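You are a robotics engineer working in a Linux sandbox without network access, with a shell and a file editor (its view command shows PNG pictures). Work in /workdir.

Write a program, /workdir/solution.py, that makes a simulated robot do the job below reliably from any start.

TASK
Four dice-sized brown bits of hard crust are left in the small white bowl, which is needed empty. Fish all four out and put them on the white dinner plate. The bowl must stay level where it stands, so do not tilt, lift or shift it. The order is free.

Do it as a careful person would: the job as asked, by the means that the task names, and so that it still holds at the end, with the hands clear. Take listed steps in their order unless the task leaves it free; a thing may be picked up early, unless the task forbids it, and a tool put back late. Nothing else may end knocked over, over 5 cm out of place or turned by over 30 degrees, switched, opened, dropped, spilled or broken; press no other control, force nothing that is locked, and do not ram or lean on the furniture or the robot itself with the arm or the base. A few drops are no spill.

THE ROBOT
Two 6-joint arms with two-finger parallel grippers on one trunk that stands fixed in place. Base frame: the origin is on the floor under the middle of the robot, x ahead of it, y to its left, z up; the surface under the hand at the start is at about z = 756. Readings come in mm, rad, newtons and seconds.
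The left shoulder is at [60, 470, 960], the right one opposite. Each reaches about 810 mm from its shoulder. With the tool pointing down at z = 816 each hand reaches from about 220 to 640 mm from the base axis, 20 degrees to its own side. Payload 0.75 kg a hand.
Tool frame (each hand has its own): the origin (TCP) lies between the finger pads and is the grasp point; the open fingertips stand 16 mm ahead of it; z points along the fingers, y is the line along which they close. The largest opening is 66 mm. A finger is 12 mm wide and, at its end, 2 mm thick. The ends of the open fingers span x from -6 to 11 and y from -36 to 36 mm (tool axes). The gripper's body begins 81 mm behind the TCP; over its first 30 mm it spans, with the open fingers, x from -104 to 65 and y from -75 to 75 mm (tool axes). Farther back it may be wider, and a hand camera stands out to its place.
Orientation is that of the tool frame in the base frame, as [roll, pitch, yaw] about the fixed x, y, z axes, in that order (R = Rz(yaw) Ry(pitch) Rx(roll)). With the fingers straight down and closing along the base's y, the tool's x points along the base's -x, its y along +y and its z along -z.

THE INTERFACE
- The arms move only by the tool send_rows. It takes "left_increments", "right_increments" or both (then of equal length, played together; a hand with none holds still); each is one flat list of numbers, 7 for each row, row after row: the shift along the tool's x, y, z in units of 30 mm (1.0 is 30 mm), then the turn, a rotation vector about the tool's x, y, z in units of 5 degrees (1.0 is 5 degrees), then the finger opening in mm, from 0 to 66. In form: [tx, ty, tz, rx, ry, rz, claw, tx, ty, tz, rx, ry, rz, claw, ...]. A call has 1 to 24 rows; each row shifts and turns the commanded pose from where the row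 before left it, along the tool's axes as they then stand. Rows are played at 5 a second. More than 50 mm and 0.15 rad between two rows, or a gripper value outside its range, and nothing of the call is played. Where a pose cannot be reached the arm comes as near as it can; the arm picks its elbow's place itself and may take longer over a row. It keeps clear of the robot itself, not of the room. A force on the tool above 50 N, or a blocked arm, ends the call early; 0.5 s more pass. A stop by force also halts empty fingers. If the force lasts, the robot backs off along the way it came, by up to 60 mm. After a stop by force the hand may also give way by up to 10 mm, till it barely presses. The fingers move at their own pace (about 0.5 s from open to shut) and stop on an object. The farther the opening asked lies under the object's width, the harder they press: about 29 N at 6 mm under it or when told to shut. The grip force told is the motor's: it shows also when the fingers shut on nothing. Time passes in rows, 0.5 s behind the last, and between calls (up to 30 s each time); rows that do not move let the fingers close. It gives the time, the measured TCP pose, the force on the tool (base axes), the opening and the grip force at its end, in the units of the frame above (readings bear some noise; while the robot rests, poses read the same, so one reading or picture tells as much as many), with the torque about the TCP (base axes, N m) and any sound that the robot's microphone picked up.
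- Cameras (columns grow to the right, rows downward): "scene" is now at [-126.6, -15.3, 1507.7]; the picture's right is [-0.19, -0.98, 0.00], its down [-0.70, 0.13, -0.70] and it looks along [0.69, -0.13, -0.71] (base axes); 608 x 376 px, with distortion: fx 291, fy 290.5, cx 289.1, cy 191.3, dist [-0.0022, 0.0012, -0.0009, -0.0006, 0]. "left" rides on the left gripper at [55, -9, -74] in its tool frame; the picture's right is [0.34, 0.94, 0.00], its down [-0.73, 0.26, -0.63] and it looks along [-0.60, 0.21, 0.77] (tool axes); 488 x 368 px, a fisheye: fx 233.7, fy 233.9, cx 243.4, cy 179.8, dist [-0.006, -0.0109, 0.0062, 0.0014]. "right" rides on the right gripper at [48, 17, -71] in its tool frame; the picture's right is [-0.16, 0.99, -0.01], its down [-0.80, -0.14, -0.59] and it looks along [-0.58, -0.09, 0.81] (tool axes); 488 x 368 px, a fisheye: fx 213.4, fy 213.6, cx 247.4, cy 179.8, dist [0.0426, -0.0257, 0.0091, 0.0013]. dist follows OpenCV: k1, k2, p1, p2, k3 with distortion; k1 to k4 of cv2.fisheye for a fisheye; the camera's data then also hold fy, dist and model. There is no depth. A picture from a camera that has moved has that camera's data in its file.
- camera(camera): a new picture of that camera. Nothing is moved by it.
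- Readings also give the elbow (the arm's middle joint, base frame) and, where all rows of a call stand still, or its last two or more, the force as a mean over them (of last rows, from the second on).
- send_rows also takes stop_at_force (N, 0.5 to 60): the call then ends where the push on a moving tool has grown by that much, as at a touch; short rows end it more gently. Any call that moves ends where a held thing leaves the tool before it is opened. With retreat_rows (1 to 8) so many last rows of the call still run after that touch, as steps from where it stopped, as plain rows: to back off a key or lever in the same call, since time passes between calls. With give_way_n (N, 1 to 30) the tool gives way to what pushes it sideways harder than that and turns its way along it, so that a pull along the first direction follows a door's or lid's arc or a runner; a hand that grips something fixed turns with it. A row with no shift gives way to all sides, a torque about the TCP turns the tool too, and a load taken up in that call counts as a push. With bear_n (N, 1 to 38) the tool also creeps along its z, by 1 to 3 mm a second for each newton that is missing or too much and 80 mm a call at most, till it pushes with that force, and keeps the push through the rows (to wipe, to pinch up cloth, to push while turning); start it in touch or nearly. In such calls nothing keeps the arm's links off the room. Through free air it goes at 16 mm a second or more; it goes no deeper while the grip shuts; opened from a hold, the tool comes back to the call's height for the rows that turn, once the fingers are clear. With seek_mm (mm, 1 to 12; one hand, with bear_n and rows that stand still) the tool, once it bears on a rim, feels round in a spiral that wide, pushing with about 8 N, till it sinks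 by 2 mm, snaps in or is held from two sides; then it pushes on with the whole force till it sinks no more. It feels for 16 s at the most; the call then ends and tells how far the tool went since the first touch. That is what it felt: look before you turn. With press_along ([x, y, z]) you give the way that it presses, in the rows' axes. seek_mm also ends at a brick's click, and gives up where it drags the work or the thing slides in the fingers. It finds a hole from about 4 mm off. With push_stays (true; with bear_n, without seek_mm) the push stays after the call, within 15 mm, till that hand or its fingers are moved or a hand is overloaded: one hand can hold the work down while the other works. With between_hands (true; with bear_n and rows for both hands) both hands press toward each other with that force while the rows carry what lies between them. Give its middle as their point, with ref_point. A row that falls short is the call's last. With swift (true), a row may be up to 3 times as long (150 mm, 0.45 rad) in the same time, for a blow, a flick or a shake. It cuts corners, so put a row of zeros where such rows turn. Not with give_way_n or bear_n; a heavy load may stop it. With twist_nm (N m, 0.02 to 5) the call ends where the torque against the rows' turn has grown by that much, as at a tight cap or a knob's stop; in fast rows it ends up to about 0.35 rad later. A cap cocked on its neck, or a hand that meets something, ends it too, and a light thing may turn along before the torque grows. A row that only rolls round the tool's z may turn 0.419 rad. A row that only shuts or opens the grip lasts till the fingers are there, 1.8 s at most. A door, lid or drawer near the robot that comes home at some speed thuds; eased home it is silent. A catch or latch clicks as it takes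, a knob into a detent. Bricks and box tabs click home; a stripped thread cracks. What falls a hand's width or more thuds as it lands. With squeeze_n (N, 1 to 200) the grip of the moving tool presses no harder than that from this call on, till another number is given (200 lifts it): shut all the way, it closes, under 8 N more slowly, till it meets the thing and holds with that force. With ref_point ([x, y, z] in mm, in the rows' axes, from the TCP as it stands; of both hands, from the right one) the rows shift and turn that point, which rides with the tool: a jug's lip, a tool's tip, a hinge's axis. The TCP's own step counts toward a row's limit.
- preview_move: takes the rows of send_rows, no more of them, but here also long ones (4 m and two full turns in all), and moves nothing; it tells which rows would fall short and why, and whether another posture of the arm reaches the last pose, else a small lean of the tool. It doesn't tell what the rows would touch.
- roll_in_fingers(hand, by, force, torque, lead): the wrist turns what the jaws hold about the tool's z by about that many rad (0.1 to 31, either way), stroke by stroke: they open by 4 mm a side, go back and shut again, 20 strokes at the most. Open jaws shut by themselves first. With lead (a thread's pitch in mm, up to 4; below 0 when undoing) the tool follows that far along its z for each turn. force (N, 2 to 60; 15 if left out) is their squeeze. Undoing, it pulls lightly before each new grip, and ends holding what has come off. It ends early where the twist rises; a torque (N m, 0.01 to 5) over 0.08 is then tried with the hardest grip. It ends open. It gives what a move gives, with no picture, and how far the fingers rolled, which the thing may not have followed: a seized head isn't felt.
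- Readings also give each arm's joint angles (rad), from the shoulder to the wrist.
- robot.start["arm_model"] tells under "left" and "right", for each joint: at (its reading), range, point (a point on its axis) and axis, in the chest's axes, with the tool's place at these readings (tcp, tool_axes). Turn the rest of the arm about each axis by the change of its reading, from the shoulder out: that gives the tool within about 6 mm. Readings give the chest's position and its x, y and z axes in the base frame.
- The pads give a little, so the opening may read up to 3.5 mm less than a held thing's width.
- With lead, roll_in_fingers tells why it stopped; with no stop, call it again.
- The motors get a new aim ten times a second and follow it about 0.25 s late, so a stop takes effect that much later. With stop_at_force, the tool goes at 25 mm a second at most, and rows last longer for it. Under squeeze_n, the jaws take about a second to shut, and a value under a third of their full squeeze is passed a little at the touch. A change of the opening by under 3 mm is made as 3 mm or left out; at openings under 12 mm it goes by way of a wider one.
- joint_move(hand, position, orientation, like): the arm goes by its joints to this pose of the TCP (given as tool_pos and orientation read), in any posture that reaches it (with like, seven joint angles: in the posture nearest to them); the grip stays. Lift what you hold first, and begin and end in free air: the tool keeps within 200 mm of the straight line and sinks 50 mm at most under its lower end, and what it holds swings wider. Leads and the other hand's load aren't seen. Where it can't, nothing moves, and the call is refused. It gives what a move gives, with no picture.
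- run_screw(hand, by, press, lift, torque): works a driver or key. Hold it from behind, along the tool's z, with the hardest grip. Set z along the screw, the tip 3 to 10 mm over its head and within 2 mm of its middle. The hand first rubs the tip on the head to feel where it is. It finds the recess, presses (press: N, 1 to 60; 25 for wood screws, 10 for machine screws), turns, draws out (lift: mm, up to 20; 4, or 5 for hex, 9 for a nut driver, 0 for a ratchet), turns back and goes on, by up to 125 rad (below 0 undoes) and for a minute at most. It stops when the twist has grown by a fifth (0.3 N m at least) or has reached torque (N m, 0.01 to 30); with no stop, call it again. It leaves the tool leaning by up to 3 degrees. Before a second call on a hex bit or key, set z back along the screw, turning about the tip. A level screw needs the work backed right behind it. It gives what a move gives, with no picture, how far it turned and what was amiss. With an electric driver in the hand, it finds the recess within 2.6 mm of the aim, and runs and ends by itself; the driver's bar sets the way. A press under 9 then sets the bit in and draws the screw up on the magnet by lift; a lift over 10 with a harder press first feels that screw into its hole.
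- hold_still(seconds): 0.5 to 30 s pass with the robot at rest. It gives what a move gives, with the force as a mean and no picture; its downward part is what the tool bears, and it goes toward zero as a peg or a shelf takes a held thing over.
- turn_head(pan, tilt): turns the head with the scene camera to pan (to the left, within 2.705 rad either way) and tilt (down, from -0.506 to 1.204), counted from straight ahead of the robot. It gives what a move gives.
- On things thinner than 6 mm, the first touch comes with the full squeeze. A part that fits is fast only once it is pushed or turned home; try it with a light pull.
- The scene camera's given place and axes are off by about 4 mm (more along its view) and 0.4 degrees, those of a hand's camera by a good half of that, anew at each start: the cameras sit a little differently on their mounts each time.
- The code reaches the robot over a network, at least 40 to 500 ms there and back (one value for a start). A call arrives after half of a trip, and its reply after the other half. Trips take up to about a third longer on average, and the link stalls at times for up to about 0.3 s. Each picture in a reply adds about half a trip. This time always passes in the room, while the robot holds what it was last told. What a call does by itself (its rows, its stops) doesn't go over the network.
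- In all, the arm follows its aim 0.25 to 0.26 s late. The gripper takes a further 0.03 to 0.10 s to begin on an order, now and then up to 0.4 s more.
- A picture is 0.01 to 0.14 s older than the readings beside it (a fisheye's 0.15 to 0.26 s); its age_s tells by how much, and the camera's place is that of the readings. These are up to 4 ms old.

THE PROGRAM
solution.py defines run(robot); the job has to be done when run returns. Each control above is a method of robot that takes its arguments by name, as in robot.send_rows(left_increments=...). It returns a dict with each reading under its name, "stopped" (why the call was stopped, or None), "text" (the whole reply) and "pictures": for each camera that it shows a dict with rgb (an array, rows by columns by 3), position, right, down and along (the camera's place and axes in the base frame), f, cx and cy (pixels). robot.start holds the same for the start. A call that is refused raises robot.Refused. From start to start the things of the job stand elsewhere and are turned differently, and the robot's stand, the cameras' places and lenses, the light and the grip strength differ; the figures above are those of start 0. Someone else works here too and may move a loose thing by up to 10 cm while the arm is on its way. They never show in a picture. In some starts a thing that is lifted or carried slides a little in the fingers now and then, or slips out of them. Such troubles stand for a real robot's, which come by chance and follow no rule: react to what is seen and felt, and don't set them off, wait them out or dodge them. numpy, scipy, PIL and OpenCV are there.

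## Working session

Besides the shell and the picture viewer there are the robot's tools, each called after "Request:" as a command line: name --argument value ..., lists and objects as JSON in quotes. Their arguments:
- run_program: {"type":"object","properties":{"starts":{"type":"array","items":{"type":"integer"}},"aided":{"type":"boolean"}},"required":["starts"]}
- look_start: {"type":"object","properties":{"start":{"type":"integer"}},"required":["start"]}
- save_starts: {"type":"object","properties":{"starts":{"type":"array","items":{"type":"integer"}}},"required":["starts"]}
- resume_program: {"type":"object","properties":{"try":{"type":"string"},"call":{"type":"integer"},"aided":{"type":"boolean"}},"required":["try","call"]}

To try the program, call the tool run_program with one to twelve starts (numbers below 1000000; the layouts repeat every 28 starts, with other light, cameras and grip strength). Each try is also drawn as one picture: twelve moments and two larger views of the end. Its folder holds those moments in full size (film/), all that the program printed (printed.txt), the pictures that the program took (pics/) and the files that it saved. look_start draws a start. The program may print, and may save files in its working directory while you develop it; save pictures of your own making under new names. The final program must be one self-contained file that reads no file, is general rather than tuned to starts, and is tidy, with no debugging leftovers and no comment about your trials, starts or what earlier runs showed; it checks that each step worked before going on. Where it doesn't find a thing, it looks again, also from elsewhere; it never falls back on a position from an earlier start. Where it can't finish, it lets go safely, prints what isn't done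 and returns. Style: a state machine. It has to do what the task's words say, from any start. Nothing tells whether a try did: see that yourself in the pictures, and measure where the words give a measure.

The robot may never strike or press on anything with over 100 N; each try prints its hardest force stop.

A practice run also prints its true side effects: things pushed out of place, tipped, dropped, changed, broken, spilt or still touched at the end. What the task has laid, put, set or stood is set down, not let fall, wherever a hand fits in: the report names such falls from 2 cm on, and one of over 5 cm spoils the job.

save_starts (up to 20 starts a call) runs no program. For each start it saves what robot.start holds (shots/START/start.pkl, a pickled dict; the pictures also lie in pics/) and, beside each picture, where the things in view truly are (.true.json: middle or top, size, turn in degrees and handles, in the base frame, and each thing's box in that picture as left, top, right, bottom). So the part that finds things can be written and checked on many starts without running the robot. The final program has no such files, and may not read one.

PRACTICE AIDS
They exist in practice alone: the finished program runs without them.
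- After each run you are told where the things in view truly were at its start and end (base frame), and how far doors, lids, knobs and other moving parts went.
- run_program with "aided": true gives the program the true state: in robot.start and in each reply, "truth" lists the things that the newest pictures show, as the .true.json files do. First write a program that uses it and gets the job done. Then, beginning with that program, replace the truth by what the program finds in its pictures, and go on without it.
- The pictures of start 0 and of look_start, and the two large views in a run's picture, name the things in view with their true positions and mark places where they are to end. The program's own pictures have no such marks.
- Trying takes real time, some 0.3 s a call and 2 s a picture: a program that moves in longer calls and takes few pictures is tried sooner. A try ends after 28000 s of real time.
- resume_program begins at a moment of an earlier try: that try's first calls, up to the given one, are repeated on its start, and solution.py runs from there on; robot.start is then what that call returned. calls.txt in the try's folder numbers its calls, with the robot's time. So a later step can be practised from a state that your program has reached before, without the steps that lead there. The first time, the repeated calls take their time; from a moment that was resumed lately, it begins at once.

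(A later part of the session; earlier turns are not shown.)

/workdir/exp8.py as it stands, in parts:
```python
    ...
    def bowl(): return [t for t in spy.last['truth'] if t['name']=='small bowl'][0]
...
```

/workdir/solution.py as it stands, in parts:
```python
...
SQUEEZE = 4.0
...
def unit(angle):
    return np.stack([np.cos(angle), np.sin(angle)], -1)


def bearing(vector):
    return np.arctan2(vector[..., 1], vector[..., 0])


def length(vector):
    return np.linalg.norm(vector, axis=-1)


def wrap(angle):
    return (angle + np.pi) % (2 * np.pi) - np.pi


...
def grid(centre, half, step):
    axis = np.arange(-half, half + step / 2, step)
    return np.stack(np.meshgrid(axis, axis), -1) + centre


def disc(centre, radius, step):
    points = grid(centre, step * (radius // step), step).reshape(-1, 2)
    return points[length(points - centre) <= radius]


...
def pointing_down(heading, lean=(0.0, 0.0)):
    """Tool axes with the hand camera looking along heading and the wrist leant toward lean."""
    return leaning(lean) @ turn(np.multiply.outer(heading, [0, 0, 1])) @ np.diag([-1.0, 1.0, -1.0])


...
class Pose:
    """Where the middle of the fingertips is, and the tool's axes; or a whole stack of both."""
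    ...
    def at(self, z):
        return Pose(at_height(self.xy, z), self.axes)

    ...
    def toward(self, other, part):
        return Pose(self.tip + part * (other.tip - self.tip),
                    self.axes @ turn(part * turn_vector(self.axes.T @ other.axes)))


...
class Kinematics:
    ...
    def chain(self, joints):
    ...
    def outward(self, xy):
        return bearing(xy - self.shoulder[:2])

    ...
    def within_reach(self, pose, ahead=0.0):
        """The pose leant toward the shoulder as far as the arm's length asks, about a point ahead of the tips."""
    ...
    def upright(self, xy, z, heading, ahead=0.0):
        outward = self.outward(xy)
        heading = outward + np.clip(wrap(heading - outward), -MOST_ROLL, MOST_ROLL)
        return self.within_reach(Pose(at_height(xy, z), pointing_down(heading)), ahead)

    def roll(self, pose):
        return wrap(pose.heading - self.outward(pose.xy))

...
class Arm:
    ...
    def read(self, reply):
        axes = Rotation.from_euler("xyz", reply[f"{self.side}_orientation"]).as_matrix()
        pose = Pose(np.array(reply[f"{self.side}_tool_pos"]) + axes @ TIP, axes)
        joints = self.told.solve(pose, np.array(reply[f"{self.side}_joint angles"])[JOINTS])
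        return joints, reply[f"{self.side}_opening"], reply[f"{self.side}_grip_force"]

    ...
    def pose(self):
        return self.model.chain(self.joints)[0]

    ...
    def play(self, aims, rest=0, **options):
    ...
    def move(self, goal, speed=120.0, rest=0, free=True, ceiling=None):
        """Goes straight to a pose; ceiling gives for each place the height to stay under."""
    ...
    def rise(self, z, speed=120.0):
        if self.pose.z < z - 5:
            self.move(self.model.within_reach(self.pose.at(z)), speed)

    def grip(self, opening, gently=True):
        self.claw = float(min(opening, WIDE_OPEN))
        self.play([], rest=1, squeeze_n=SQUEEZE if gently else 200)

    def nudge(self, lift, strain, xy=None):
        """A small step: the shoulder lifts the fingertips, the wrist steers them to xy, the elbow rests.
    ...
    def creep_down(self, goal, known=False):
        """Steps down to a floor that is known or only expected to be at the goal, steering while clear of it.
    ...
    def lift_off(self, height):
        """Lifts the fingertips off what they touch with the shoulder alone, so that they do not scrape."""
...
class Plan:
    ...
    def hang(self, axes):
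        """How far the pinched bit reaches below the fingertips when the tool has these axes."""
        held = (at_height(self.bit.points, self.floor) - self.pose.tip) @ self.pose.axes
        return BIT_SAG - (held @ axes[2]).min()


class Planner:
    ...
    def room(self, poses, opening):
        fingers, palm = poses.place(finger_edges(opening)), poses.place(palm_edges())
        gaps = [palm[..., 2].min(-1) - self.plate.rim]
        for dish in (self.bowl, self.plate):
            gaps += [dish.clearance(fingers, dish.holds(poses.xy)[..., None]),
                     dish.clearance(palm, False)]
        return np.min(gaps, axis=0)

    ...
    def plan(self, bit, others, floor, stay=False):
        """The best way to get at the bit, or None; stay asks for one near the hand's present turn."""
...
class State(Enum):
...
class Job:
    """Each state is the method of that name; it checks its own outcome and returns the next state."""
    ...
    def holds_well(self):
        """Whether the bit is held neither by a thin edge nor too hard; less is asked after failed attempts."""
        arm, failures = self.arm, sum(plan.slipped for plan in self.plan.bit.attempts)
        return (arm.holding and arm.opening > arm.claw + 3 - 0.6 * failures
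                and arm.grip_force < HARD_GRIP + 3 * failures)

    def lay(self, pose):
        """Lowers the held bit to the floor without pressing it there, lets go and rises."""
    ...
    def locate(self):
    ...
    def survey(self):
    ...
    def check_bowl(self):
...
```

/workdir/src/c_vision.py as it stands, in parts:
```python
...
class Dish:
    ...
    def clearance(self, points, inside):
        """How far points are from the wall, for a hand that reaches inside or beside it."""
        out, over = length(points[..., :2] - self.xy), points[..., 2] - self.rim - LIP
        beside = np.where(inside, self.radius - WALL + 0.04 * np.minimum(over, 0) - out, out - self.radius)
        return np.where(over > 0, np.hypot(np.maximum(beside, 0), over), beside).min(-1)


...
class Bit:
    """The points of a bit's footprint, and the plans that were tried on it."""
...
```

```bash
cd /workdir && sed -i 's/self.radius - WALL + 0.04 \* np.minimum/self.radius - WALL + 0.11 * np.minimum/' src/c_vision.py && cat > farm.py <<'EOF'

import pickle, time
def run(robot):
    global RAKE_COST
    RAKE_COST=1000
    class Spy:
        def __init__(s): s.start=robot.start; s.Refused=robot.Refused; s.last=robot.start; s.rec=None; s.phase=''
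        def __getattr__(s,n): return getattr(robot,n)
        def send_rows(s,**k):
            r=s.last=robot.send_rows(**k)
            if s.rec is not None:
                tip=a.model.chain(a.read(r)[0])[0].tip
                c=min(C(),key=lambda t:length(np.subtract(t['size'],s.rec['size']))*30+length(tip-t['centre']))
                s.rec['steps'].append((s.phase,r['clock'],tip,r[a.side+'_opening'],r[a.side+'_grip_force'],B()['centre'],B()['tilt'],c['centre'],c['yaw'],c['tilt'],r['stopped']))
            return r
    spy=Spy(); j=Job(spy); j.visits[State.SURVEY]=1
    j.locate(); j.survey(); j.check_bowl(); a=j.arm; b=j.bowl; rng=np.random.default_rng()
    B=lambda:[t for t in spy.last['truth'] if t['name']=='small bowl'][0]
    C=lambda:[t for t in spy.last['truth'] if 'crumb' in t['name']]
    a.grip(30,False)
    off=b.xy-B()['centre'][:2]; out=[]
    def tb(t):
        g=grid([0,0],15,.5).reshape(-1,2); g=g[(abs(g[:,0])<t['size'][0]/2-1.0)&(abs(g[:,1])<t['size'][1]/2-0.8)]
        return Bit(g@unit(np.radians(t['yaw']+rng.normal(0,6))+np.array([0,np.pi/2]))+t['centre'][:2]+off)
    j.follow_bit=lambda floor: True
    t0=time.time()
    while len(out)<CYCLES and time.time()-t0<SECONDS:
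        b.xy=B()['centre'][:2]+off
        T=[t for t in C() if length(t['centre'][:2]+off-b.xy)<b.radius-5]; near=[i for i,t in enumerate(T) if length(t['centre'][:2]+off-b.xy)<44]
        if not near: break
        bits=[tb(t) for t in T]; i=rng.choice(near); bit=bits[i]
        v=variant(rng,T[i]); bit.__dict__['stubby']=v['stubby']
        j.plan=p=j.planner.plan(bit,bits[:i]+bits[i+1:],b.floor)
        if not p: out.append(None); continue
        rec=spy.rec=dict(v,size=T[i]['size'],tilt=T[i]['tilt'],askew=np.degrees(wrap(2*(p.pose.heading-np.radians(T[i]['yaw'])))/2),lean=np.degrees(unit(p.pose.heading+np.array([0,np.pi/2]))@p.pose.lean),heading=p.pose.heading,roll=a.model.roll(p.pose),cost=p.cost,pinch=p.pinch,b0=B()['centre'],c0=T[i]['centre'],steps=[],ok=False,floor=b.floor,off=off)
        out.append(rec)
        try:
            spy.phase='go'; a.claw=p.opening
            a.move(a.model.within_reach(p.pose.at(j.low-5)),150); a.move(p.pose.at(p.pose.z+26),50)
            spy.phase='descend'; descend(j,v)
            if pick(j,v,spy):
                spy.phase='carry'
                spots=disc(B()['centre'][:2]+off,24,3.); gap=np.min([length(spots-o.xy) for o in bits[:i]+bits[i+1:]]+[np.full(len(spots),30)],axis=0)+rng.random(len(spots))*3
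                spot=a.model.upright(spots[gap.argmax()],b.floor,a.model.outward(b.xy)+rng.uniform(-1.5,1.5))
                for lean in np.arange(0,.4,.04):
                    spot=Pose(spot.tip,pointing_down(spot.heading,lean*unit(bearing(b.xy-spot.xy))))
                    if j.planner.room(spot,a.opening+8)>4: break
                a.move(spot.at(j.low),110,rest=8)
                if a.holding:
                    rec['ok']=True; spy.phase='lay'; j.lay(spot); continue
        except Interrupted as x: rec['stop']=(spy.phase,str(x))
        finally:
            if len(out)%10==0: pickle.dump(out,open('farm.pkl','wb'))
        spy.phase='recover'
        for _ in range(3):
            try: a.grip(p.snug+2.5); a.rise(j.low,60); break
            except Interrupted: pass
    pickle.dump(out,open('farm.pkl','wb')); print(len(out),'cycles in %.0f s'%(time.time()-t0))
EOF
cat > fv1.py <<'EOF'

CYCLES=90; SECONDS=1500
def variant(rng,t): return dict(lift=rng.choice(['slow','fast','same']),stubby=float(t['size'][0]<=19 and rng.random()<.35))
def descend(j,v): j.descend()
def pick(j,v,spy):
    a,p=j.arm,j.plan
    if v['lift']=='same':
        spy.phase='lift'; a.claw=p.pinch; play=a.play
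        a.play=lambda aims: play([a.aim]+aims,squeeze_n=SQUEEZE)
        try: a.nudge(a.pressed+12,1)
        finally: del a.play; a.pressed=0
    else:
        spy.phase='pinch'; a.grip(p.pinch)
        if not j.holds_well(): return False
        spy.phase='lift'
        if v['lift']=='slow': a.lift_off(2.5)
        else: a.nudge(a.pressed+12,1); a.pressed=0
    if not j.holds_well(): return False
    spy.phase='up'
    if v['lift']=='slow': a.move(a.pose.at(p.pose.z+10),25,free=False)
    a.move(a.pose.toward(a.model.upright(j.bowl.xy,p.pose.z+15,a.pose.heading),.7),25,free=False)
    if not j.holds_well(): return False
    spy.phase='rise'; a.rise(j.low,50)
    return a.holding
EOF
cat > fs.py <<'EOF'
import pickle,glob,sys,numpy as np
from collections import Counter,defaultdict
np.set_printoptions(suppress=True,linewidth=200,precision=1)
L=lambda v:float(np.linalg.norm(v))
def load(*pre):
    R=[]
    for p in pre:
      for f in sorted(glob.glob(f'runs/{p}*/farm.pkl')):
        for r in pickle.load(open(f,'rb')):
            if not r or not r['steps']: continue
            r['run']=f[5:-9]; last=np.array(r['b0'][:2]); r['d']=defaultdict(float); r['end']={}
            for s in r['steps']: r['end'][s[0]]=s
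            for ph,s in r['end'].items(): r['d'][ph]=L(s[5][:2]-last); last=np.array(s[5][:2])
            ph=[p for p in r['end'] if p not in('recover','lay')]; r['last']=ph[-1]
            e=r['end'].get('recover',r['end'][ph[-1]]) if not r['ok'] else r['end']['carry']
            r['B']=L(np.subtract(e[5],r['b0'])[:2]); r['fly']=0 if r['ok'] else L((np.subtract(e[7],e[5])-np.subtract(r['c0'],r['b0']))[:2])
            R.append(r)
    return R
def table(R,key):
    G=defaultdict(list)
    for r in R: G[key(r)].append(r)
    for k,g in sorted(G.items()):
        B=np.array([r['B'] for r in g])
        print(k,len(g),'ok %.2f'%np.mean([r['ok'] for r in g]),dict(Counter(r['last'] for r in g if not r['ok'])),'B rms %.1f'%np.sqrt((B**2).mean()),'top',np.sort(B)[::-1][:5].round().astype(int),'fly',np.sort([r['fly'] for r in g])[::-1][:5].round().astype(int),'F',sum('force' in r.get('stop',('',''))[1] for r in g))
if __name__=='__main__':
    R=load(*sys.argv[1].split(','))
    for k in sys.argv[2:]: table(R,eval('lambda r:('+k+')'))
    print({p:round(float(np.sqrt(np.mean([r['d'][p]**2 for r in R]))),2) for p in('go','descend','pinch','lift','up','rise','carry','lay','recover')})
EOF
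sed 's/CYCLES=90/CYCLES=30/' fv1.py | cat src/*.py farm.py - > solution.py
```

```text
(no output)
```

Request:
run_program --starts '[58]' --aided true

```text
start 58: the program ran to its end; ended at 1187 s after 1108 calls; force stops 0; side effects: none; picture: runs/062_start58/film.png
truly, at the start (base frame, mm): crumb of crust middle [323.0, -163.0, 771.0], turned -130.0 degrees; dinner plate middle [482.0, -306.0, 775.0], turned 41.0 degrees; crumb of crust middle [341.0, -118.0, 771.0], turned -13.0 degrees; crumb of crust middle [288.0, -136.0, 770.0], turned -80.0 degrees; crumb of crust middle [315.0, -94.0, 771.0], turned 114.0 degrees; small bowl middle [320.0, -124.0, 791.0], turned 70.0 degrees; badge press lever middle [373.0, -442.0, 880.0], turned to -0.0 degrees (shut 0.0, open 21.0); badge press middle [402.0, -473.0, 833.0], turned -137.0 degrees; silver ring middle [509.0, -531.0, 766.0], turned -137.0 degrees; jewelry cleaner lid middle [542.0, -657.0, 857.0], turned to -0.0 degrees (shut 0.0, open 105.0); heat press start button middle [605.0, -407.0, 780.0], slid to -0.0 (shut 0.0, open 2.0); jewelry cleaner start button middle [467.0, -625.0, 804.0], slid to -0.0 (shut 0.0, open 2.0); heat press platen middle [709.0, -453.0, 821.0], turned to -0.0 degrees (shut 0.0, open 80.0); jewelry cleaner middle [536.0, -649.0, 808.0], turned -142.0 degrees; badge blank middle [355.0, -570.0, 767.0], turned -162.0 degrees; blank coaster middle [467.0, -59.0, 766.0], turned 37.0 degrees
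truly, at the end (base frame, mm): crumb of crust middle [312.0, -152.0, 771.0], turned 176.0 degrees; dinner plate middle [482.0, -306.0, 775.0], turned 41.0 degrees; crumb of crust middle [353.0, -148.0, 771.0], turned 88.0 degrees; crumb of crust middle [302.0, -125.0, 770.0], turned 95.0 degrees; crumb of crust middle [285.0, -160.0, 771.0], turned 157.0 degrees; small bowl middle [306.0, -145.0, 791.0], turned 67.0 degrees; blank coaster middle [467.0, -59.0, 766.0], turned 37.0 degrees; eraser middle [547.0, -27.0, 768.0], turned -73.0 degrees; crumpled paper middle [539.0, 72.0, 785.0], turned 69.0 degrees; badge press lever middle [373.0, -442.0, 880.0], turned to -0.0 degrees (shut 0.0, open 21.0); badge blank middle [234.0, -456.0, 767.0], turned -81.0 degrees; record player record player speed dial middle [577.0, 438.0, 875.0], turned to 0.0 degrees (shut 0.0, open 120.0); desk top drawer middle [568.0, -159.0, 591.0], slid to 0.0 (shut 0.0, open 447.0); badge press middle [402.0, -473.0, 833.0], turned -137.0 degrees; whiteboard eraser middle [643.0, 47.0, 778.0], turned -147.0 degrees; music keyboard top c key middle [311.0, 684.0, 833.0], slid to -0.0 (shut 0.0, open 6.0)
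truly, parts that move: badge press lever turns from 0 (shut) to 21 (open) degrees: -0 at the start, -0 to -0 on the way, -0 at the end; jewelry cleaner lid turns from 0 (shut) to 105 (open) degrees: -0 at the start, -0 to -0 on the way, -0 at the end; heat press start button slides from 0 (shut) to 2 (open) mm: -0 at the start, -0 to -0 on the way, -0 at the end; jewelry cleaner start button slides from 0 (shut) to 2 (open) mm: -0 at the start, -0 to -0 on the way, -0 at the end; heat press platen turns from 0 (shut) to 80 (open) degrees: -0 at the start, -0 to -0 on the way, -0 at the end; record player record player speed dial turns from 0 (shut) to 120 (open) degrees: 0 at the start, 0 to 0 on the way, 0 at the end; music keyboard top c key slides from 0 (shut) to 6 (open) mm: -0 at the start, -0 to -0 on the way, -0 at the end; music keyboard high b key slides from 0 (shut) to 6 (open) mm: -0 at the start, -0 to -0 on the way, -0 at the end
29 cycles in 1533 s
```

```bash
cd /workdir && cat src/*.py > solution.py; python fs.py 062 "str(r['lift'])" "r['pinch'],r['size']+[0] and tuple(r['size'])"
```

```text
fast 12 ok 0.75 {'pinch': 2, 'lift': 1} B rms 2.8 top [5 4 3 3 3] fly [4 2 1 0 0] F 0
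same 11 ok 0.64 {'lift': 3, 'up': 1} B rms 3.0 top [5 4 3 3 3] fly [33 13  4  3  0] F 0
slow 6 ok 1.00 {} B rms 1.6 top [3 1 1 1 1] fly [0 0 0 0 0] F 0
(4.5, (18.0, 12.0, 8.0)) 7 ok 0.86 {'lift': 1} B rms 3.3 top [5 3 3 3 3] fly [3 0 0 0 0] F 0
(4.5, (18.0, 12.0, 9.0)) 5 ok 0.60 {'up': 1, 'lift': 1} B rms 2.5 top [5 1 1 1 0] fly [33  4  0  0  0] F 0
(4.5, (20.0, 12.0, 8.0)) 3 ok 1.00 {} B rms 1.5 top [2 1 1] fly [0 0 0] F 0
(4.5, (21.0, 11.0, 8.0)) 7 ok 0.57 {'pinch': 2, 'lift': 1} B rms 2.8 top [4 4 3 2 2] fly [13  2  1  0  0] F 0
(10.5, (18.0, 12.0, 8.0)) 5 ok 0.80 {'lift': 1} B rms 2.3 top [3 3 2 1 0] fly [4 0 0 0 0] F 0
(10.5, (18.0, 12.0, 9.0)) 1 ok 1.00 {} B rms 3.2 top [3] fly [0] F 0
(10.5, (21.0, 11.0, 8.0)) 1 ok 1.00 {} B rms 3.2 top [3] fly [0] F 0
{'go': 0.0, 'descend': 1.13, 'pinch': 1.9, 'lift': 1.69, 'up': 0.0, 'rise': 0.0, 'carry': 0.0, 'lay': 0.0, 'recover': 0.87}
```

```bash
cd /workdir; ls -ld --time-style=full-iso runs/05[3-9]* runs/06* | awk '{print $7,$9}' | cut -c1-8,19-
```

```text
17:00:58 runs/053_start48
17:10:31 runs/054_start48
17:20:23 runs/055_start48
17:30:31 runs/056_start48
17:46:06 runs/057_start49
17:44:54 runs/057_start50
17:43:20 runs/057_start51
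17:42:21 runs/057_start52
17:39:55 runs/057_start53
17:41:47 runs/057_start54
17:44:22 runs/057_start55
17:52:02 runs/057_start56
17:42:44 runs/057_start57
17:43:44 runs/057_start58
18:08:14 runs/058_start56
18:20:19 runs/059_start56
18:20:24 runs/059_start58
18:27:49 runs/060_start58
18:28:55 runs/061_start58
18:57:08 runs/062_start58
```

```bash
cd /workdir && python - <<'EOF'
s=open('farm.py').read()
s=s.replace("a.move(spot.at(j.low),110,rest=8)","a.move(spot.at(j.low),110,rest=3)")
s=s.replace("spy.phase='lay'; j.lay(spot); continue","spy.phase='lay'; a.move(spot.at(spot.z+p.hang(spot.axes)+1),70,free=False); a.grip(a.opening+8); a.rise(j.low); continue")
s=s.replace("    j.follow_bit=lambda floor: True\n","""    j.follow_bit=lambda floor: True
    def feel(pose):
        a.move(pose.at(pose.z+(6 if len(j.floors)>3 else 13)),35,free=False); a.creep_down(pose); return a.pose.z-pose.z
    j.feel_floor=feel
""")
open('farm.py','w').write(s)
s=open('fv1.py').read()
s=s.replace("CYCLES=90; SECONDS=1500","CYCLES=200; SECONDS=4200")
s=s.replace("dict(lift=rng.choice(['slow','fast','same']),","dict(lift=str(rng.choice(['slow','fast','same'])),relax=bool(rng.random()<.5),")
s=s.replace("def descend(j,v): j.descend()","""def descend(j,v):
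    j.descend()
    if v['relax']: j.arm.nudge(j.arm.pressed,0.3); j.arm.pressed=0""")
open('fv1.py','w').write(s)
EOF
cat src/*.py farm.py fv1.py > solution.py
```

```text
(no output)
```

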